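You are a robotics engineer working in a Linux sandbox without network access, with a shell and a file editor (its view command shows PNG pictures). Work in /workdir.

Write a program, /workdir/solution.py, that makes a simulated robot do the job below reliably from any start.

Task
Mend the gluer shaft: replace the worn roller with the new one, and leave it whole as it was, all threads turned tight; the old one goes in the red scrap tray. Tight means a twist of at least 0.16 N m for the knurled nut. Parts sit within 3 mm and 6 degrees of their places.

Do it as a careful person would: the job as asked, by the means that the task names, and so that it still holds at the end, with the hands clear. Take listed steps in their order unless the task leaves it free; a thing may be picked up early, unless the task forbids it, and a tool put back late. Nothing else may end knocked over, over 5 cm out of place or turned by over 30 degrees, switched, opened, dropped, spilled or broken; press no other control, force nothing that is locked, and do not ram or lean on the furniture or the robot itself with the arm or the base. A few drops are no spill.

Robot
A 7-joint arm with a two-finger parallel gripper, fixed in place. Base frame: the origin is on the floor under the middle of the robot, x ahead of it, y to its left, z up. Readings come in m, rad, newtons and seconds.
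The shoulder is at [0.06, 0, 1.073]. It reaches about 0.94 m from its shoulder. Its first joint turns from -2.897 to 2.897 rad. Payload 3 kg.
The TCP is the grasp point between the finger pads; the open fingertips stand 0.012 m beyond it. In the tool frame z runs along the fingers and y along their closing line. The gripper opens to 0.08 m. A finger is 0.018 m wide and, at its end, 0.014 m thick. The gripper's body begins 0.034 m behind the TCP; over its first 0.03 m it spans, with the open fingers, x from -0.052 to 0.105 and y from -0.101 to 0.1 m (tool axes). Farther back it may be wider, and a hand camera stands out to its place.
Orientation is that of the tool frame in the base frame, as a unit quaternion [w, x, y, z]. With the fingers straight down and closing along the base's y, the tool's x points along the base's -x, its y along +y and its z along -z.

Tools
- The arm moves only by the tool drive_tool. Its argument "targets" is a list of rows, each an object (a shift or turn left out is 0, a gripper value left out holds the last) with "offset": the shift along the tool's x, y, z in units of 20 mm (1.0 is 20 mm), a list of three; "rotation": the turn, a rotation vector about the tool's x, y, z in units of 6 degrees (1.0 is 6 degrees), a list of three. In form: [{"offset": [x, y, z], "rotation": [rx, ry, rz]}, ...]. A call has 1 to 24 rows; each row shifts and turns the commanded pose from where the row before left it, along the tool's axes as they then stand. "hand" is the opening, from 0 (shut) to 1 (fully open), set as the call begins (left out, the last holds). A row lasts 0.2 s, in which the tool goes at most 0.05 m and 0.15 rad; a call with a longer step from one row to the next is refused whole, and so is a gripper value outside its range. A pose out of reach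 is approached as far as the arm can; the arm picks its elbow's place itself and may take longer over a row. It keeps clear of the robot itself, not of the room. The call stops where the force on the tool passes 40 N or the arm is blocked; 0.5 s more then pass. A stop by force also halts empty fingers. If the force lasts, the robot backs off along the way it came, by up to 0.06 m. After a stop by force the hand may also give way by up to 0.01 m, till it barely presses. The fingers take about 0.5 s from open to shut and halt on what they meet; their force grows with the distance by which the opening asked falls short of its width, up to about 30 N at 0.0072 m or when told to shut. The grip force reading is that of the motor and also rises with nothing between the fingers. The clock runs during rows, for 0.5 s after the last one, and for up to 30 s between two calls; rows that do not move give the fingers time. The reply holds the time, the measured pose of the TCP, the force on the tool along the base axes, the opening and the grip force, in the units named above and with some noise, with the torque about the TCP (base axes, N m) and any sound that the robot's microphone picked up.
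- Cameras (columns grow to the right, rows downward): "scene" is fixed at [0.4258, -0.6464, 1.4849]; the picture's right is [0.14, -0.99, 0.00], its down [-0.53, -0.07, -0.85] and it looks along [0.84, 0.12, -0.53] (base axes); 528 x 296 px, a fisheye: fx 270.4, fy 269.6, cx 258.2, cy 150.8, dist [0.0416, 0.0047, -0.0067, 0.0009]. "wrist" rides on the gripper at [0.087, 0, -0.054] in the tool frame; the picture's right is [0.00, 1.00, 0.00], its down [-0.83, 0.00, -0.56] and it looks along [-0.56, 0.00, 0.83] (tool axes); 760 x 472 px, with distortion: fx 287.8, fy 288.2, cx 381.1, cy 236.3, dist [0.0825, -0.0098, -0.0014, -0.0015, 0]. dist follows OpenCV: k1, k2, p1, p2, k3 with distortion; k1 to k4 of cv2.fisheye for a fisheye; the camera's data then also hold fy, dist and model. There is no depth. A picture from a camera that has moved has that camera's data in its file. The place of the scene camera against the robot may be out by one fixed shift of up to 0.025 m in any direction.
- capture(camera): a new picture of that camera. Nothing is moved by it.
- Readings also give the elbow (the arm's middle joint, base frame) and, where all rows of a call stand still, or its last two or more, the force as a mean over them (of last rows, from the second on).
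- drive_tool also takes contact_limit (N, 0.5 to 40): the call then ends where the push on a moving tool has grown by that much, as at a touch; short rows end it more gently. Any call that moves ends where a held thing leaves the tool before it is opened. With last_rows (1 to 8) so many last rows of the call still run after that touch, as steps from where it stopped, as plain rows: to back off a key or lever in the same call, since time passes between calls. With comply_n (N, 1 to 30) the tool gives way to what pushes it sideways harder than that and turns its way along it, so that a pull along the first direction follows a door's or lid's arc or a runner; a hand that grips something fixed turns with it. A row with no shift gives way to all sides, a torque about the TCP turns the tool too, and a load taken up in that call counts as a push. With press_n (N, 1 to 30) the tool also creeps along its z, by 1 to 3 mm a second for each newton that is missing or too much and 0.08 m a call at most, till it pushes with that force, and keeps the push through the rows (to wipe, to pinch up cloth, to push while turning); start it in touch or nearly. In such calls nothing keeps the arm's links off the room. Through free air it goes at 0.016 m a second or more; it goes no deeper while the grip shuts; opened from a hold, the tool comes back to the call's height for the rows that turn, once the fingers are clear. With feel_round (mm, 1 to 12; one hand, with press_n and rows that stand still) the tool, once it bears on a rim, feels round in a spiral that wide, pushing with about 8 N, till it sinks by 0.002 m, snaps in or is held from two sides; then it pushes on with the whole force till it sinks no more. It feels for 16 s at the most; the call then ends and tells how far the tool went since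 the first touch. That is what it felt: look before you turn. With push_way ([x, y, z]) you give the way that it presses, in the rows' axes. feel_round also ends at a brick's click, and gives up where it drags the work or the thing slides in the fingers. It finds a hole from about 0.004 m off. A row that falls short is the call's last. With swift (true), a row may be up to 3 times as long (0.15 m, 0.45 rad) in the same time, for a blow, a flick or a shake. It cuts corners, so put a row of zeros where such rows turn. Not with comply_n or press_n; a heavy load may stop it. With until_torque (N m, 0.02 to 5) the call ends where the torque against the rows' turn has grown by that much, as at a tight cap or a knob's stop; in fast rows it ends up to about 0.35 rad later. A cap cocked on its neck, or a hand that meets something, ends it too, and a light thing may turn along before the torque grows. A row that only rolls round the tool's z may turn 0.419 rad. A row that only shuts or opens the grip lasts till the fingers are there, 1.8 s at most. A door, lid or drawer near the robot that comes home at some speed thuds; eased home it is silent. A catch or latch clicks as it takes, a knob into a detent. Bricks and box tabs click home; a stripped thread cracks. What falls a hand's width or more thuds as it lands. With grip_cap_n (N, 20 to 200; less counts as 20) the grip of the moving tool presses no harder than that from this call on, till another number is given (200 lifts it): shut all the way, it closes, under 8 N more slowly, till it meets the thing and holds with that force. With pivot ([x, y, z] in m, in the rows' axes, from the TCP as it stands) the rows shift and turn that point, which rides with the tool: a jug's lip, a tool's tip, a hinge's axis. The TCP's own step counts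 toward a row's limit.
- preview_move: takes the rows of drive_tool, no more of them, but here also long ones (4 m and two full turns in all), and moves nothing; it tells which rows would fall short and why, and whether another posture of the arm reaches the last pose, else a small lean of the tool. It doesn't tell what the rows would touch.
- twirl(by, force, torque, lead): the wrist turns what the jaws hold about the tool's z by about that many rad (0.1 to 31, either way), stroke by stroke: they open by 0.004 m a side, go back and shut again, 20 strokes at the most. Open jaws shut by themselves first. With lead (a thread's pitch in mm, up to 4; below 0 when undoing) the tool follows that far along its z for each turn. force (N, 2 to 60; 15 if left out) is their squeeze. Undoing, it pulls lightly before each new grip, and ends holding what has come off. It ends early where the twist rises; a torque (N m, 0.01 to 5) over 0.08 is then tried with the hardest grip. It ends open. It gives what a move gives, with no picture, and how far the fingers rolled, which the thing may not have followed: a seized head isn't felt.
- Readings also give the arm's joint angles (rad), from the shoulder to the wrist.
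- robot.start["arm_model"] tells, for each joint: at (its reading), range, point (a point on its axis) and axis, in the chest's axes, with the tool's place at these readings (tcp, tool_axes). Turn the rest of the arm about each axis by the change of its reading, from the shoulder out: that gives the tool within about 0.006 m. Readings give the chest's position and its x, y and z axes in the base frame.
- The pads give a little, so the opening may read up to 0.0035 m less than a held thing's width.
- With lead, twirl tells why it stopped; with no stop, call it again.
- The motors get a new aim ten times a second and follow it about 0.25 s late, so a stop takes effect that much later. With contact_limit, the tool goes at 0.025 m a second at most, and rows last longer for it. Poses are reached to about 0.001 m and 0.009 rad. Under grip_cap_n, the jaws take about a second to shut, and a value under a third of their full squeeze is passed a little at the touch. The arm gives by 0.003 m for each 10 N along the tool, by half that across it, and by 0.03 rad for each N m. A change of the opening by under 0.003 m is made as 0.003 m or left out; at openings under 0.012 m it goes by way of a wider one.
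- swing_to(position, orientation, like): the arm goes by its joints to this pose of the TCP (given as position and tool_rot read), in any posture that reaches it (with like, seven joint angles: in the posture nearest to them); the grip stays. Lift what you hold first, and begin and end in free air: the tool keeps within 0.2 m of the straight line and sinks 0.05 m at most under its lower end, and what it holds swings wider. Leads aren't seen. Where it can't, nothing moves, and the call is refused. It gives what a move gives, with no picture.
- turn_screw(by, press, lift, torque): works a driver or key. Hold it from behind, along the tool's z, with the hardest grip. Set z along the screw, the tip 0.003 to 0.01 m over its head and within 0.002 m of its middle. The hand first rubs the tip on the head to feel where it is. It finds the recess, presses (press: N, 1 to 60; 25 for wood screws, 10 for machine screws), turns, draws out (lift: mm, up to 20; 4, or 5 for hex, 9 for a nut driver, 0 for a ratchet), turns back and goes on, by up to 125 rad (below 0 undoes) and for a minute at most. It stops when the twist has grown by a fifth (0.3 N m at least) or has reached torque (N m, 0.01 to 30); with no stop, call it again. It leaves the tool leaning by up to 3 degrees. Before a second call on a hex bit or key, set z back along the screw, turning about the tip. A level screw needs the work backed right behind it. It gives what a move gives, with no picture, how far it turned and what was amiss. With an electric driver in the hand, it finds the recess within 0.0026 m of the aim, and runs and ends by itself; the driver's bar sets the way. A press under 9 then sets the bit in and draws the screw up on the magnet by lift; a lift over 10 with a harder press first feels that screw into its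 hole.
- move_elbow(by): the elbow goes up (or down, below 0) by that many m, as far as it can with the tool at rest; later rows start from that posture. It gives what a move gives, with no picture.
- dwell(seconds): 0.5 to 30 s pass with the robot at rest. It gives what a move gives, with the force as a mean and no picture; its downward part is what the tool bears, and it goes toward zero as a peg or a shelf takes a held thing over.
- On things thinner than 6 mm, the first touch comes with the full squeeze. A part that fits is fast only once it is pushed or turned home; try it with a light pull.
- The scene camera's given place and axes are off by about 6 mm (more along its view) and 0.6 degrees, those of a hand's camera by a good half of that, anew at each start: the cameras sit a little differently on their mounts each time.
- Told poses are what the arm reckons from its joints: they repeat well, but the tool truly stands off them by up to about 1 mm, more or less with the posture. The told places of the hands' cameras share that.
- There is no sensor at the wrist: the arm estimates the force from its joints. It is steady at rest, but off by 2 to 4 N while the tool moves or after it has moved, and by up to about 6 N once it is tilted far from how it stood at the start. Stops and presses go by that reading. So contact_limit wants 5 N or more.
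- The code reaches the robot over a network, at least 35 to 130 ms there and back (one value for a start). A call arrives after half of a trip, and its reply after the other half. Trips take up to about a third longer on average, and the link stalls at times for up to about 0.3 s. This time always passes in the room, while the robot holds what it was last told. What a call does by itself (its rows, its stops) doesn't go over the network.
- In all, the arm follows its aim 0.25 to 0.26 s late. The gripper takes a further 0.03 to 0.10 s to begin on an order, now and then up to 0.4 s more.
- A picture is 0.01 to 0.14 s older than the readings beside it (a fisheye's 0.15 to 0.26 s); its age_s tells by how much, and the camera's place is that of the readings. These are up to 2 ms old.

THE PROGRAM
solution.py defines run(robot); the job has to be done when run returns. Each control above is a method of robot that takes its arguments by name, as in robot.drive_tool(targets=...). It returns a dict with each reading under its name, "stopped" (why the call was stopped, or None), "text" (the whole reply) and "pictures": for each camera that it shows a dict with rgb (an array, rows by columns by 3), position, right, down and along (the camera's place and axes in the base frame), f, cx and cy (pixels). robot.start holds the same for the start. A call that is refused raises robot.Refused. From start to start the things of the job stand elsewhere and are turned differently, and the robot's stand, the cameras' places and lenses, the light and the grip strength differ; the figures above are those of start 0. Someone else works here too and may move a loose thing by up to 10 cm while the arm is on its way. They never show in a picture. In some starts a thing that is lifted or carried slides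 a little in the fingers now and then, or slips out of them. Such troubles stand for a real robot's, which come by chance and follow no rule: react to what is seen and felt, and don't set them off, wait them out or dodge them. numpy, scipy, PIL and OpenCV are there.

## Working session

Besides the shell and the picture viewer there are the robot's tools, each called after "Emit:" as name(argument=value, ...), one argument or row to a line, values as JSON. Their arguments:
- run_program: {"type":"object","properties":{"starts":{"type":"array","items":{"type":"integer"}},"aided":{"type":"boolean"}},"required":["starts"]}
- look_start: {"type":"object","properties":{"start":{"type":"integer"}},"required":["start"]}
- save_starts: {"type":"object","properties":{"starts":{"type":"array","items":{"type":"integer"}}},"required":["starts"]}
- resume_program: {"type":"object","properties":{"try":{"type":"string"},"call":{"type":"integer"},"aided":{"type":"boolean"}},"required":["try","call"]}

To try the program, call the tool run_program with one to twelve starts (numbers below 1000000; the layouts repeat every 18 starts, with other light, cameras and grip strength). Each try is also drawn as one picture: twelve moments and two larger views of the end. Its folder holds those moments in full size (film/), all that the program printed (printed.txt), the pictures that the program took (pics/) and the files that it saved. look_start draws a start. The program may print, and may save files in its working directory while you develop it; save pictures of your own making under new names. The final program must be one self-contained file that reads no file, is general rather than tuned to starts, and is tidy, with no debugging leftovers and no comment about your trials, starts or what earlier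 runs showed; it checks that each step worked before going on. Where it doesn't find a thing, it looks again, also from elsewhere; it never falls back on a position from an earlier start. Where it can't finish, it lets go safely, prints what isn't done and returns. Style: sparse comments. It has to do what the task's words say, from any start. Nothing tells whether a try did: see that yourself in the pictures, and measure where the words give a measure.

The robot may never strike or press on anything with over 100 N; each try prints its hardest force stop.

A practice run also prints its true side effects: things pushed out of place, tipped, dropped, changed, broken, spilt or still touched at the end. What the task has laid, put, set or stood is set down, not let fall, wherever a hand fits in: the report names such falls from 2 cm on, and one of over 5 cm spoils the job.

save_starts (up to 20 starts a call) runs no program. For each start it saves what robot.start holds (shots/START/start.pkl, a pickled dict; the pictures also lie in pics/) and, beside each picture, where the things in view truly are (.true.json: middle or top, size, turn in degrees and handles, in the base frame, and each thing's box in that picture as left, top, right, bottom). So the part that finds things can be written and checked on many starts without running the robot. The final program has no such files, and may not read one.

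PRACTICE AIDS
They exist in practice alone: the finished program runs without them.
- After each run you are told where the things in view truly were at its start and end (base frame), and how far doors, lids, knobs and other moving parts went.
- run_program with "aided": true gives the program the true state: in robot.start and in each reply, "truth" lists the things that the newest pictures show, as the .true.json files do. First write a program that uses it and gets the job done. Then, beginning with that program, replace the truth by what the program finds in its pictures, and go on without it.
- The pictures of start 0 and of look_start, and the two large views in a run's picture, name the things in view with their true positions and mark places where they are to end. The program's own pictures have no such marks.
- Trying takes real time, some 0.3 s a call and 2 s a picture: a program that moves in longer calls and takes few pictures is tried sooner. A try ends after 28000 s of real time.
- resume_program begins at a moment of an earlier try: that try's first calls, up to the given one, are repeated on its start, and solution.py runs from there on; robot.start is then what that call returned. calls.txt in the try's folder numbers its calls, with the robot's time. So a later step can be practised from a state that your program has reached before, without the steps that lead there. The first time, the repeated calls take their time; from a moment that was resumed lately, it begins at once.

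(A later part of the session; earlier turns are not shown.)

```bash
cd /workdir; wc -l src/*; cut -c1-215 runs/015_start2/log.txt | sed -n '1,150p'
```

```text
   67 src/a_head.py
  342 src/b_vision.py
  161 src/c_arm.py
   98 src/d_bench.py
  537 src/e_job.py
   70 src/z_debug.py
 1275 total
#1 1.0 survey n=2 {'hand': 1.0} p=[0.4674, -0.1013, 1.1526] F=[-1.4, -0.3, -0.7] Tz=-0.02 w=0.0799 g=0.0 q3=-0.122  
#2 SHOT 1 survey.look_past_fingers.look
      find_stand [0.6536 0.0428 0.7643] (0.0s)
#3 2.5 survey n=4  p=[0.5334, 0.0344, 1.1445] F=[-1.8, -0.3, -1.1] Tz=-0.07 w=0.0799 g=0.1 q3=0.017  
#4 SHOT 2 survey.look_past_fingers.look
      find_stand [0.6753 0.0505 0.7393] (0.1s)
#5 4.7 survey n=7  p=[0.6753, 0.0508, 0.9395] F=[-1.8, -0.6, -1.0] Tz=0.05 w=0.0799 g=0.1 q3=0.021  
#6 5.5 survey.square n=0  p=[0.6752, 0.0509, 0.9391] F=[-1.1, -0.9, -2.2] Tz=0.09 w=0.0799 g=0.0 q3=0.021  
#7 6.9 survey n=4  p=[0.6754, 0.0509, 0.9394] F=[-0.4, 0.3, -1.5] Tz=-0.05 w=0.0799 g=0.0 q3=-0.199  
#8 SHOT 3 survey.look_past_fingers.look
#9 9.2 survey n=8  p=[0.6752, 0.0512, 0.9392] F=[-0.5, -1.3, -0.2] Tz=-0.02 w=0.0799 g=0.1 q3=0.244  
#10 SHOT 4 survey.look_past_fingers.look
#11 10.7 survey n=4  p=[0.675, 0.0507, 0.9391] F=[-1.8, 0.7, -1.4] Tz=-0.18 w=0.0799 g=0.0 q3=0.478  
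#12 SHOT 5 survey.look_past_fingers.look
#13 13.0 survey n=8  p=[0.6754, 0.051, 0.9394] F=[-1.2, -0.4, -0.2] Tz=0.03 w=0.0799 g=0.1 q3=0.024  
#14 SHOT 6 survey.look_past_fingers.look
      calibrate (array([0.6748, 0.0492, 0.7448]), np.float64(1.5668693261197317), array([-0.0014,  0.0026,  0.0018, -0.0017,  0.0024,  0.0016]), np.float64(0.7688984881209503)) true [0.675, 0.05, 0.793] (0.3s)
#15 14.6 survey.touch_tip n=1 {'hand': 0.0} p=[0.6743, 0.0495, 0.9268] F=[-0.8, -1.4, 0.4] Tz=-0.08 w=0.0 g=22.3 q3=0.024  
#16 18.8 survey.touch_tip.feel n=23 {'contact_limit': 6} p=[0.6748, 0.0496, 0.897] F=[-2.5, -0.6, 0.1] Tz=-0.04 w=0.0 g=22.1 q3=0.024 STOP stopped in row 18: the force on the tool changed by as much as was ask 
#17 19.6 survey.touch_tip n=1  p=[0.6746, 0.0486, 0.9041] F=[-2.1, -1.7, 0.0] Tz=-0.13 w=0.0 g=22.3 q3=0.023  
#18 21.6 survey.touch_tip.feel n=12 {'contact_limit': 6} p=[0.6751, 0.0487, 0.8971] F=[-1.1, 0.5, 1.4] Tz=-0.12 w=0.0 g=21.7 q3=0.023 STOP stopped in row 7: the force on the tool changed by as much as was aske 
#19 22.4 survey.touch_tip n=1  p=[0.674, 0.0495, 0.9041] F=[-1.0, 0.2, -1.2] Tz=-0.02 w=0.0 g=22.0 q3=0.023  
#20 23.1 survey.touch_tip n=1  p=[0.6744, 0.0496, 0.9295] F=[-1.6, -0.3, -1.9] Tz=-0.15 w=0.0 g=22.3 q3=0.023  
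      calibrate (array([0.6748, 0.0492, 0.7401]), np.float64(1.5673487025747568), array([-0.0014, -0.0001,  0.0057, -0.0016,  0.0022,  0.0015]), np.float64(0.7652173913043478)) true [0.675, 0.05, 0.793] (0.2s)
      find_card Place(point=array([0.9025, 0.0271, 0.7401]), yaw=np.float64(0.18)) (0.6s)
      find_tray [ 0.7601 -0.1317  0.7401] -90.2 true [0.76, -0.13, 0.752] (0.0s)
      find_standing new roller [ 0.6014 -0.0764  0.7621] share 0.83 err [ 0.4 -1.4  0.1] yaw -1.9 truetilt 0 (0.2s)
      find_tray [ 0.7597 -0.1309  0.7401] 89.6 true [0.76, -0.13, 0.752] (0.0s)
      find_standing new roller [ 0.6011 -0.0752  0.7621] share 0.81 err [ 0.1 -0.2  0.1] yaw -0.9 truetilt 0 (0.2s)
      find_tray [ 0.7595 -0.1313  0.7401] -89.7 true [0.76, -0.13, 0.752] (0.0s)
      find_standing new roller [ 0.6001 -0.076   0.7621] share 0.85 err [-0.9 -1.   0.1] yaw -0.7 truetilt 0 (0.1s)
      find_standing new roller [ 0.5997 -0.0757  0.7621] share 0.86 err [-1.3 -0.7  0.1] yaw -1.5 truetilt 0 (0.1s)
      find_tray [ 0.7606 -0.1308  0.7401] 89.9 true [0.76, -0.13, 0.752] (0.0s)
      find_standing new roller [ 0.6016 -0.0763  0.7621] share 0.55 err [ 0.6 -1.3  0.1] yaw -0.5 truetilt 0 (0.1s)
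#21 SHOT 7 set_aside.free.gap.look
      find_on_shaft knurled nut gap 0.19 true [0.675, 0.05, 0.874] -90.0 (0.1s)
#23 25.8 set_aside.free.unscrew.reach_nut.over_shaft.travel n=1  p=[0.6745, 0.0496, 0.9297] F=[-1.5, -0.6, -1.7] Tz=-0.15 w=0.0 g=22.3 q3=0.023  
#24 26.6 set_aside.free.unscrew.reach_nut.over_shaft.square n=0  p=[0.6745, 0.0496, 0.9297] F=[-1.1, 1.1, -1.6] Tz=-0.16 w=0.0 g=22.0 q3=0.024  
#25 27.8 set_aside.free.unscrew.reach_nut.over_shaft.open.rest n=1 {'hand': 0.7} p=[0.6744, 0.0496, 0.9297] F=[-1.3, 1.3, -1.8] Tz=-0.16 w=0.0564 g=0.1 q3=0.024  
#26 33.2 set_aside.free.unscrew.reach_nut.feel n=24 {'contact_limit': 8} p=[0.6751, 0.0492, 0.8825] F=[-1.1, -0.6, -0.5] Tz=-0.11 w=0.0564 g=0.0 q3=0.023  
#27 34.3 set_aside.free.unscrew.reach_nut.feel n=3 {'contact_limit': 8} p=[0.6754, 0.0493, 0.8762] F=[-1.7, -0.6, -1.5] Tz=-0.1 w=0.0564 g=0.0 q3=0.023  
#28 35.1 set_aside.free.unscrew.reach_nut n=1  p=[0.6753, 0.0493, 0.8764] F=[-1.9, -0.8, -1.5] Tz=-0.1 w=0.0564 g=0.1 q3=0.023  
#29 36.7 set_aside.free.unscrew.stroke n=5  p=[0.6744, 0.0484, 0.8764] F=[-1.5, -1.5, -0.2] Tz=-0.03 w=0.0564 g=0.1 q3=-0.274  
#30 37.7 set_aside.free.unscrew.stroke.shut_on.rest n=1 {'hand': 0.0, 'grip_cap_n': 200} p=[0.6751, 0.0493, 0.8766] F=[1.3, -0.7, -1.5] Tz=0.01 w=0.0398 g=28.0 q3=-0.272  
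#31 40.9 set_aside.free.unscrew.stroke n=13  p=[0.6747, 0.0492, 0.8776] F=[-1.7, -1.3, -1.0] Tz=0.0 w=0.0398 g=27.9 q3=0.576  
#32 41.8 set_aside.free.unscrew.stroke.open.rest n=1 {'hand': 0.6499999999999999} p=[0.6747, 0.0492, 0.8776] F=[-1.3, -0.7, -1.0] Tz=-0.02 w=0.0517 g=0.1 q3=0.576  
#33 45.0 set_aside.free.unscrew.stroke n=13  p=[0.675, 0.0493, 0.8774] F=[-1.0, -0.3, -0.7] Tz=-0.1 w=0.0517 g=0.1 q3=-0.29  
#34 46.0 set_aside.free.unscrew.stroke.shut_on.rest n=1 {'hand': 0.0, 'grip_cap_n': 200} p=[0.675, 0.0492, 0.8775] F=[-0.9, 0.5, -0.8] Tz=-0.06 w=0.0391 g=28.0 q3=-0.29  
#35 49.2 set_aside.free.unscrew.stroke n=13  p=[0.6753, 0.0495, 0.8787] F=[-1.0, 0.3, -0.5] Tz=0.01 w=0.0391 g=28.1 q3=0.586  
#36 50.1 set_aside.free.unscrew.stroke.open.rest n=1 {'hand': 0.6499999999999999} p=[0.6753, 0.0495, 0.8788] F=[-0.7, 0.8, -0.9] Tz=-0.02 w=0.0519 g=0.0 q3=0.586  
#37 53.3 set_aside.free.unscrew.stroke n=13  p=[0.6746, 0.0488, 0.8791] F=[-1.0, -0.8, -1.0] Tz=-0.02 w=0.0519 g=0.1 q3=-0.281  
#38 54.3 set_aside.free.unscrew.stroke.shut_on.rest n=1 {'hand': 0.0, 'grip_cap_n': 200} p=[0.675, 0.0489, 0.8791] F=[-1.0, 0.2, -0.3] Tz=0.05 w=0.0395 g=28.8 q3=-0.279  
#39 57.5 set_aside.free.unscrew.stroke n=13  p=[0.6746, 0.0494, 0.88] F=[-1.2, -1.2, -0.8] Tz=0.03 w=0.0395 g=28.5 q3=0.595  
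#40 58.4 set_aside.free.unscrew.stroke.open.rest n=1 {'hand': 0.6499999999999999} p=[0.6746, 0.0495, 0.8801] F=[-0.5, -1.3, -0.9] Tz=0.0 w=0.0515 g=0.0 q3=0.593  
#41 61.6 set_aside.free.unscrew.stroke n=13  p=[0.6747, 0.0485, 0.8795] F=[-0.6, -1.5, -0.6] Tz=-0.04 w=0.0515 g=0.0 q3=-0.274  
#42 63.1 set_aside.free.unscrew.stroke.shut_on.rest n=1 {'hand': 0.0, 'grip_cap_n': 200} p=[0.6751, 0.0487, 0.88] F=[-0.7, -0.5, -1.6] Tz=0.01 w=0.0393 g=28.0 q3=-0.272  
#43 66.3 set_aside.free.unscrew.stroke n=13  p=[0.6742, 0.0494, 0.8813] F=[-5.3, -0.2, -0.7] Tz=0.1 w=0.0393 g=28.2 q3=0.599  
#44 67.2 set_aside.free.unscrew.stroke.open.rest n=1 {'hand': 0.6499999999999999} p=[0.6746, 0.0491, 0.8816] F=[-1.3, 0.4, -1.1] Tz=0.11 w=0.0524 g=0.2 q3=0.6  
#45 70.5 set_aside.free.unscrew.stroke n=13  p=[0.6744, 0.0491, 0.8812] F=[-1.5, -1.1, -1.4] Tz=-0.07 w=0.0524 g=0.0 q3=-0.265  
#46 72.0 set_aside.free.unscrew.stroke.shut_on.rest n=1 {'hand': 0.0, 'grip_cap_n': 200} p=[0.6751, 0.0488, 0.8813] F=[-1.4, -1.3, -0.6] Tz=-0.07 w=0.0392 g=27.6 q3=-0.265  
#47 75.2 set_aside.free.unscrew.stroke n=13  p=[0.6746, 0.0494, 0.8824] F=[-1.9, -1.8, -1.0] Tz=0.01 w=0.0392 g=27.6 q3=0.574  
#48 76.3 set_aside.free.unscrew.stroke.open.rest n=1 {'hand': 0.6499999999999999} p=[0.6747, 0.0494, 0.8824] F=[-1.1, -1.2, -1.4] Tz=-0.02 w=0.0522 g=0.1 q3=0.574  
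#49 79.5 set_aside.free.unscrew.stroke n=13  p=[0.6749, 0.0498, 0.8823] F=[-1.5, 0.1, -1.8] Tz=-0.14 w=0.0522 g=0.0 q3=-0.283  
#50 81.0 set_aside.free.unscrew.stroke.shut_on.rest n=1 {'hand': 0.0, 'grip_cap_n': 200} p=[0.6751, 0.0491, 0.8824] F=[-0.5, -0.3, -1.4] Tz=-0.1 w=0.0399 g=27.7 q3=-0.283  
#51 84.2 set_aside.free.unscrew.stroke n=13  p=[0.6745, 0.0495, 0.8835] F=[-0.6, -0.7, -1.4] Tz=0.03 w=0.0399 g=28.5 q3=0.585  
#52 85.2 set_aside.free.unscrew.stroke.open.rest n=1 {'hand': 0.6499999999999999} p=[0.6746, 0.0495, 0.8835] F=[-0.7, 0.4, -1.0] Tz=0.04 w=0.0519 g=0.1 q3=0.585  
#53 88.4 set_aside.free.unscrew.stroke n=13  p=[0.6745, 0.0488, 0.8841] F=[-1.6, -0.2, -1.0] Tz=-0.07 w=0.0519 g=0.0 q3=-0.272  
#54 89.4 set_aside.free.unscrew.stroke.shut_on.rest n=1 {'hand': 0.0, 'grip_cap_n': 200} p=[0.6748, 0.0491, 0.8841] F=[-0.2, 0.1, -1.0] Tz=-0.09 w=0.0386 g=28.2 q3=-0.271  
#55 92.6 set_aside.free.unscrew.stroke n=13  p=[0.6745, 0.0496, 0.8854] F=[-2.0, -0.9, -1.2] Tz=0.12 w=0.0386 g=28.0 q3=0.592  
#56 93.6 set_aside.free.unscrew.stroke.open.rest n=1 {'hand': 0.6499999999999999} p=[0.6746, 0.0496, 0.8854] F=[-1.7, -0.4, -1.6] Tz=0.09 w=0.0517 g=0.0 q3=0.59  
#57 96.8 set_aside.free.unscrew.stroke n=13  p=[0.6753, 0.0489, 0.8853] F=[-0.7, 0.8, -1.1] Tz=0.01 w=0.0517 g=0.0 q3=-0.265  
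#58 98.2 set_aside.free.unscrew.stroke.shut_on.rest n=1 {'hand': 0.0, 'grip_cap_n': 200} p=[0.6748, 0.049, 0.885] F=[-0.5, -0.3, -1.0] Tz=0.03 w=0.04 g=28.2 q3=-0.265  
#59 101.5 set_aside.free.unscrew.stroke n=13  p=[0.675, 0.049, 0.8854] F=[0.0, -0.9, -1.0] Tz=0.02 w=0.04 g=27.8 q3=0.569  
#60 102.5 set_aside.free.unscrew.stroke.open.rest n=1 {'hand': 0.6499999999999999} p=[0.6749, 0.0489, 0.8854] F=[0.1, -1.0, -1.3] Tz=-0.01 w=0.0519 g=0.1 q3=0.569  
#61 104.9 set_aside.free.unscrew n=9  p=[0.6749, 0.049, 0.885] F=[-1.3, -1.0, -0.1] Tz=0.06 w=0.0519 g=0.1 q3=0.005  
#62 SHOT 8 set_aside.free.unscrew.gap.look
      find_on_shaft knurled nut gap 10.9 true [0.675, 0.05, 0.884] 44.0 (0.0s)
#63 106.0 set_aside.free.take_off.grip.feel n=2 {'contact_limit': 8} p=[0.6748, 0.0489, 0.8885] F=[-1.9, -0.5, -1.0] Tz=-0.08 w=0.0519 g=0.0 q3=0.005  
#64 107.0 set_aside.free.take_off.grip.shut_on.rest n=1 {'hand': 0.0, 'grip_cap_n': 200} p=[0.6748, 0.0491, 0.8886] F=[-1.4, -0.5, -1.9] Tz=-0.13 w=0.0392 g=27.8 q3=0.005  
#65 108.5 set_aside.free.take_off.feel n=5 {'contact_limit': 10} p=[0.6749, 0.049, 0.8965] F=[-1.9, -0.8, -2.9] Tz=-0.13 w=0.0392 g=28.1 q3=0.005  
#66 109.3 set_aside.free.take_off n=1  p=[0.6744, 0.0492, 0.8886] F=[-1.6, 0.7, -0.7] Tz=0.01 w=0.0392 g=28.2 q3=0.005  
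#67 110.3 set_aside.free.take_off.open.rest n=1 {'hand': 0.6499999999999999} p=[0.6744, 0.0492, 0.8885] F=[-1.6, 0.0, -0.4] Tz=0.01 w=0.0522 g=0.1 q3=0.005  
>>> Trying again: the nut is still on its thread.
#68 112.5 recover.rest n=8  p=[0.6744, 0.0492, 0.8886] F=[-1.6, -0.1, -0.2] Tz=0.0 w=0.0522 g=0.1 q3=0.005  
#69 113.4 recover.open.rest n=1 {'hand': 0.7525000000000001} p=[0.6744, 0.0492, 0.8886] F=[-1.5, 0.0, -0.2] Tz=0.01 w=0.0602 g=0.0 q3=0.005  
#70 114.4 recover.rise n=2  p=[0.6746, 0.0491, 0.9278] F=[-1.9, -1.1, -1.8] Tz=0.13 w=0.0602 g=0.1 q3=0.007  
#71 SHOT 9 recover.gap.look
      find_on_shaft knurled nut gap 10.99 true [0.675, 0.05, 0.884] 44.0 (0.1s)
#72 SHOT 10 set_aside.free.gap.look
      find_on_shaft knurled nut gap 10.8 true [0.675, 0.05, 0.884] 44.0 (0.1s)
#74 115.7 set_aside.free.unscrew.reach_nut.over_shaft.travel n=1  p=[0.6746, 0.0491, 0.9277] F=[-1.8, -1.1, -1.7] Tz=0.12 w=0.0602 g=0.1 q3=0.007  
#75 116.5 set_aside.free.unscrew.reach_nut.over_shaft.square n=0  p=[0.6747, 0.0492, 0.93] F=[-2.1, -1.3, -1.0] Tz=0.11 w=0.0602 g=0.1 q3=0.007  
#76 117.3 set_aside.free.unscrew.reach_nut.over_shaft.open.rest n=1 {'hand': 0.7} p=[0.6747, 0.0492, 0.9299] F=[-2.2, -1.1, -1.1] Tz=0.11 w=0.0561 g=0.0 q3=0.007  
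#77 122.3 set_aside.free.unscrew.reach_nut.feel n=22 {'contact_limit': 8} p=[0.6749, 0.0493, 0.8884] F=[-1.1, -0.6, -0.4] Tz=0.12 w=0.0561 g=0.1 q3=0.007  
#78 123.0 set_aside.free.unscrew.reach_nut n=1  p=[0.675, 0.0493, 0.8887] F=[-1.3, -0.8, -0.5] Tz=0.12 w=0.0561 g=0.1 q3=0.007  
#79 124.6 set_aside.free.unscrew.stroke n=5  p=[0.6752, 0.0493, 0.8889] F=[-1.3, -0.1, -1.0] Tz=-0.09 w=0.0561 g=0.1 q3=-0.283  
#80 126.1 set_aside.free.unscrew.stroke.shut_on.rest n=1 {'hand': 0.0, 'grip_cap_n': 200} p=[0.675, 0.0492, 0.8889] F=[-1.8, -0.9, -1.3] Tz=-0.03 w=0.0386 g=28.5 q3=-0.283  
#81 129.3 set_aside.free.unscrew.stroke n=13  p=[0.675, 0.0496, 0.8889] F=[-2.6, 0.5, 0.5] Tz=-0.4 w=0.0398 g=28.0 q3=0.576  
#82 130.3 set_aside.free.unscrew.stroke.open.rest n=1 {'hand': 0.6499999999999999} p=[0.6751, 0.0493, 0.8879] F=[-1.8, 0.0, -0.9] Tz=-0.13 w=0.0518 g=0.0 q3=0.574  
#83 132.7 set_aside.free.unscrew n=9  p=[0.6746, 0.0488, 0.8882] F=[-2.4, -0.2, 0.0] Tz=-0.03 w=0.0518 g=0.1 q3=0.012  
#84 SHOT 11 set_aside.free.unscrew.gap.look
      find_on_shaft knurled nut gap 10.9 true [0.675, 0.05, 0.884] 45.0 (0.1s)
#85 133.8 set_aside.free.take_off.grip.feel n=2 {'contact_limit': 8} p=[0.6747, 0.0487, 0.8921] F=[-2.0, 0.6, -1.6] Tz=-0.05 w=0.0518 g=0.2 q3=0.016  
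#86 135.3 set_aside.free.take_off.grip.shut_on.rest n=1 {'hand': 0.0, 'grip_cap_n': 200} p=[0.6746, 0.0492, 0.8919] F=[-1.2, 0.5, -1.7] Tz=-0.08 w=0.0391 g=28.0 q3=0.016  
#87 136.8 set_aside.free.take_off.feel n=5 {'contact_limit': 10} p=[0.6749, 0.0494, 0.8994] F=[-1.7, 0.3, -2.5] Tz=-0.12 w=0.0391 g=28.2 q3=0.016  
#88 137.6 set_aside.free.take_off n=1 {'comply_n': 4} p=[0.6749, 0.0495, 0.9014] F=[-0.6, 0.8, -2.2] Tz=-0.14 w=0.0391 g=27.9 q3=0.016  
#89 138.4 set_aside.free.take_off n=1  p=[0.6748, 0.0491, 0.9298] F=[0.1, 0.0, -2.8] Tz=0.04 w=0.0391 g=27.6 q3=0.014  
#91 140.4 set_aside.park._ap.approach.travel n=5  p=[0.5841, 0.2047, 0.9297] F=[-0.4, -0.9, -2.6] Tz=-0.04 w=0.0391 g=28.0 q3=0.148  
      approach knurled nut [0.5848 0.2051 0.7541] turn 0.02 lean 0.0 open 0.06 room 0.0403 spare 0.223
#92 SHOT 12 set_aside.park.scan.look
      find_held knurled nut [0.5835 0.205  0.9303] tilt [-0.5 -0. ] share 0.92 err [-0.5 -0.   0.3] yaw -0.0 truetilt 0 (0.3s)
#93 142.4 set_aside.park.set_down n=4  p=[0.5847, 0.2038, 0.7868] F=[-0.6, -0.8, -2.4] Tz=0.08 w=0.0391 g=28.3 q3=0.105  
#94 146.8 set_aside.park.set_down.feel n=18 {'contact_limit': 6} p=[0.5841, 0.204, 0.7546] F=[-1.8, -1.3, -0.3] Tz=-0.02 w=0.0389 g=27.8 q3=0.091 STOP stopped in row 18: the force on the tool changed by as much as w
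#95 147.7 set_aside.park.set_down.open.rest n=1 {'hand': 0.75} p=[0.5841, 0.204, 0.7545] F=[-1.4, -0.9, -0.4] Tz=-0.03 w=0.0599 g=0.0 q3=0.091  
#96 149.5 set_aside.park.set_down.rise n=6  p=[0.5839, 0.2033, 0.9303] F=[-0.4, -0.7, -1.3] Tz=0.0 w=0.0599 g=0.0 q3=0.155  
#97 SHOT 13 set_aside.park.set_down.scan.look
      find_standing knurled nut [0.585  0.2039 0.7541] share 0.82 err [ 1.  -0.1  0.1] yaw -0.0 truetilt 0 (0.2s)
#99 152.2 set_aside.free.gap.over_shaft.travel n=5  p=[0.6754, 0.0498, 0.9306] F=[-1.5, -1.9, -0.8] Tz=-0.21 w=0.0599 g=0.1 q3=0.021  
#100 153.8 set_aside.free.gap.over_shaft.square n=0  p=[0.6746, 0.0489, 0.9295] F=[-1.0, -1.1, -0.8] Tz=-0.19 w=0.0599 g=0.1 q3=0.021  
#101 154.8 set_aside.free.gap.over_shaft.open.rest n=1 {'hand': 1.0} p=[0.6746, 0.049, 0.9304] F=[-1.1, -1.2, 0.1] Tz=-0.25 w=0.0799 g=0.0 q3=0.021  
#102 SHOT 14 set_aside.free.gap.look
      find_on_shaft spacer sleeve gap 0.23 true [0.675, 0.05, 0.853] -90.0 (0.5s)
#104 156.2 set_aside.free.take_off.over_shaft.travel n=1  p=[0.6746, 0.049, 0.9304] F=[-1.1, -1.1, -0.1] Tz=-0.25 w=0.0799 g=0.1 q3=0.021  
#105 157.0 set_aside.free.take_off.over_shaft.square n=0  p=[0.6745, 0.049, 0.9304] F=[-1.3, -1.1, -0.1] Tz=-0.25 w=0.0799 g=0.1 q3=0.021  
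#106 157.8 set_aside.free.take_off n=1  p=[0.6747, 0.0488, 0.9054] F=[-2.3, -1.3, 0.1] Tz=0.07 w=0.0799 g=0.0 q3=0.021  
#107 163.2 set_aside.free.take_off.grip.feel n=24 {'contact_limit': 8} p=[0.6747, 0.0493, 0.8567] F=[-0.8, -0.5, 0.0] Tz=-0.05 w=0.0799 g=0.0 q3=0.019  
#108 164.3 set_aside.free.take_off.grip.shut_on.rest n=1 {'hand': 0.0, 'grip_cap_n': 200} p=[0.6747, 0.0493, 0.8568] F=[-0.9, -0.1, 0.1] Tz=-0.04 w=0.0319 g=27.7 q3=0.019  
#109 166.1 set_aside.free.take_off n=6 {'comply_n': 4} p=[0.6744, 0.0492, 0.905] F=[-1.6, -0.7, -1.9] Tz=-0.05 w=0.0319 g=27.7 q3=0.021  
#110 166.9 set_aside.free.take_off n=1  p=[0.6755, 0.0493, 0.9301] F=[-0.8, -1.3, -1.6] Tz=-0.25 w=0.0319 g=27.8 q3=0.021  
#112 169.4 set_aside.park._ap.approach.travel n=5  p=[0.4997, 0.0871, 0.9306] F=[-0.6, -0.1, -0.8] Tz=0.0 w=0.0319 g=27.5 q3=0.084  
      approach spacer sleeve [0.4988 0.0866 0.7661] turn 0.02 lean 0.0 open 0.052000000000000005 room 0.0689 spare 0.337
#113 SHOT 15 set_aside.park.scan.look
      find_held spacer sleeve [0.4999 0.0871 0.9405] tilt [ 0.2 -0.5] share 0.68 err [-0.1  0.1  0.5] yaw 0.0 truetilt 0 (0.2s)
      find_tray [ 0.7591 -0.1317  0.7401] -90.4 true [0.76, -0.13, 0.752] (0.0s)
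      find_standing knurled nut [0.5852 0.2043 0.7541] share 0.85 err [1.2 0.3 0.1] yaw -0.0 truetilt 0 (0.2s)
      find_standing new roller [ 0.6012 -0.0764  0.7621] share 0.86 err [ 0.2 -1.4  0.1] yaw -1.0 truetilt 0 (0.1s)
#114 171.4 set_aside.park.set_down n=4  p=[0.4996, 0.0867, 0.7897] F=[-1.4, 0.0, -1.0] Tz=-0.03 w=0.0319 g=27.9 q3=0.054  
#115 175.9 set_aside.park.set_down.feel n=18 {'contact_limit': 6} p=[0.4999, 0.0861, 0.7569] F=[-0.6, -0.8, -0.5] Tz=-0.01 w=0.0319 g=28.1 q3=0.035 STOP stopped in row 18: the force on the tool changed by as much as
#116 176.9 set_aside.park.set_down.open.rest n=1 {'hand': 0.65} p=[0.4999, 0.0861, 0.7569] F=[-0.5, -0.7, -0.9] Tz=-0.01 w=0.0519 g=0.1 q3=0.035  
#117 178.7 set_aside.park.set_down.rise n=6  p=[0.4993, 0.0864, 0.9298] F=[-1.7, -1.8, -1.7] Tz=0.0 w=0.0519 g=0.1 q3=0.093  
#118 SHOT 16 set_aside.park.set_down.scan.look
      find_tray [ 0.7587 -0.1316  0.7401] 89.6 true [0.76, -0.13, 0.752] (0.0s)
      find_standing knurled nut [0.585  0.2043 0.7541] share 0.85 err [1.  0.3 0.1] yaw -0.0 truetilt 0 (0.2s)
      find_standing spacer sleeve [0.5004 0.0863 0.7661] share 0.80 err [ 0.4 -0.7  0.1] yaw 0.0 truetilt 0 (0.3s)
      find_standing new roller [ 0.6009 -0.0762  0.7621] share 0.86 err [-0.1 -1.2  0.1] yaw -0.9 truetilt 0 (0.1s)
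#120 181.0 scrap.free.gap.over_shaft.travel n=5  p=[0.6745, 0.0495, 0.9295] F=[-2.0, -0.3, -0.8] Tz=-0.01 w=0.0519 g=0.1 q3=0.033  
#121 181.9 scrap.free.gap.over_shaft.square n=0  p=[0.6748, 0.0497, 0.9299] F=[-2.3, -1.1, -0.7] Tz=0.03 w=0.0519 g=0.0 q3=0.033  
#122 182.8 scrap.free.gap.over_shaft.open.rest n=1 {'hand': 1.0} p=[0.6755, 0.0498, 0.9299] F=[-1.5, -0.3, -1.9] Tz=0.0 w=0.0799 g=0.1 q3=0.033  
#123 SHOT 17 scrap.free.gap.look
      find_on_shaft worn roller gap -0.07 true [0.675, 0.05, 0.829] -90.0 (0.3s)
```

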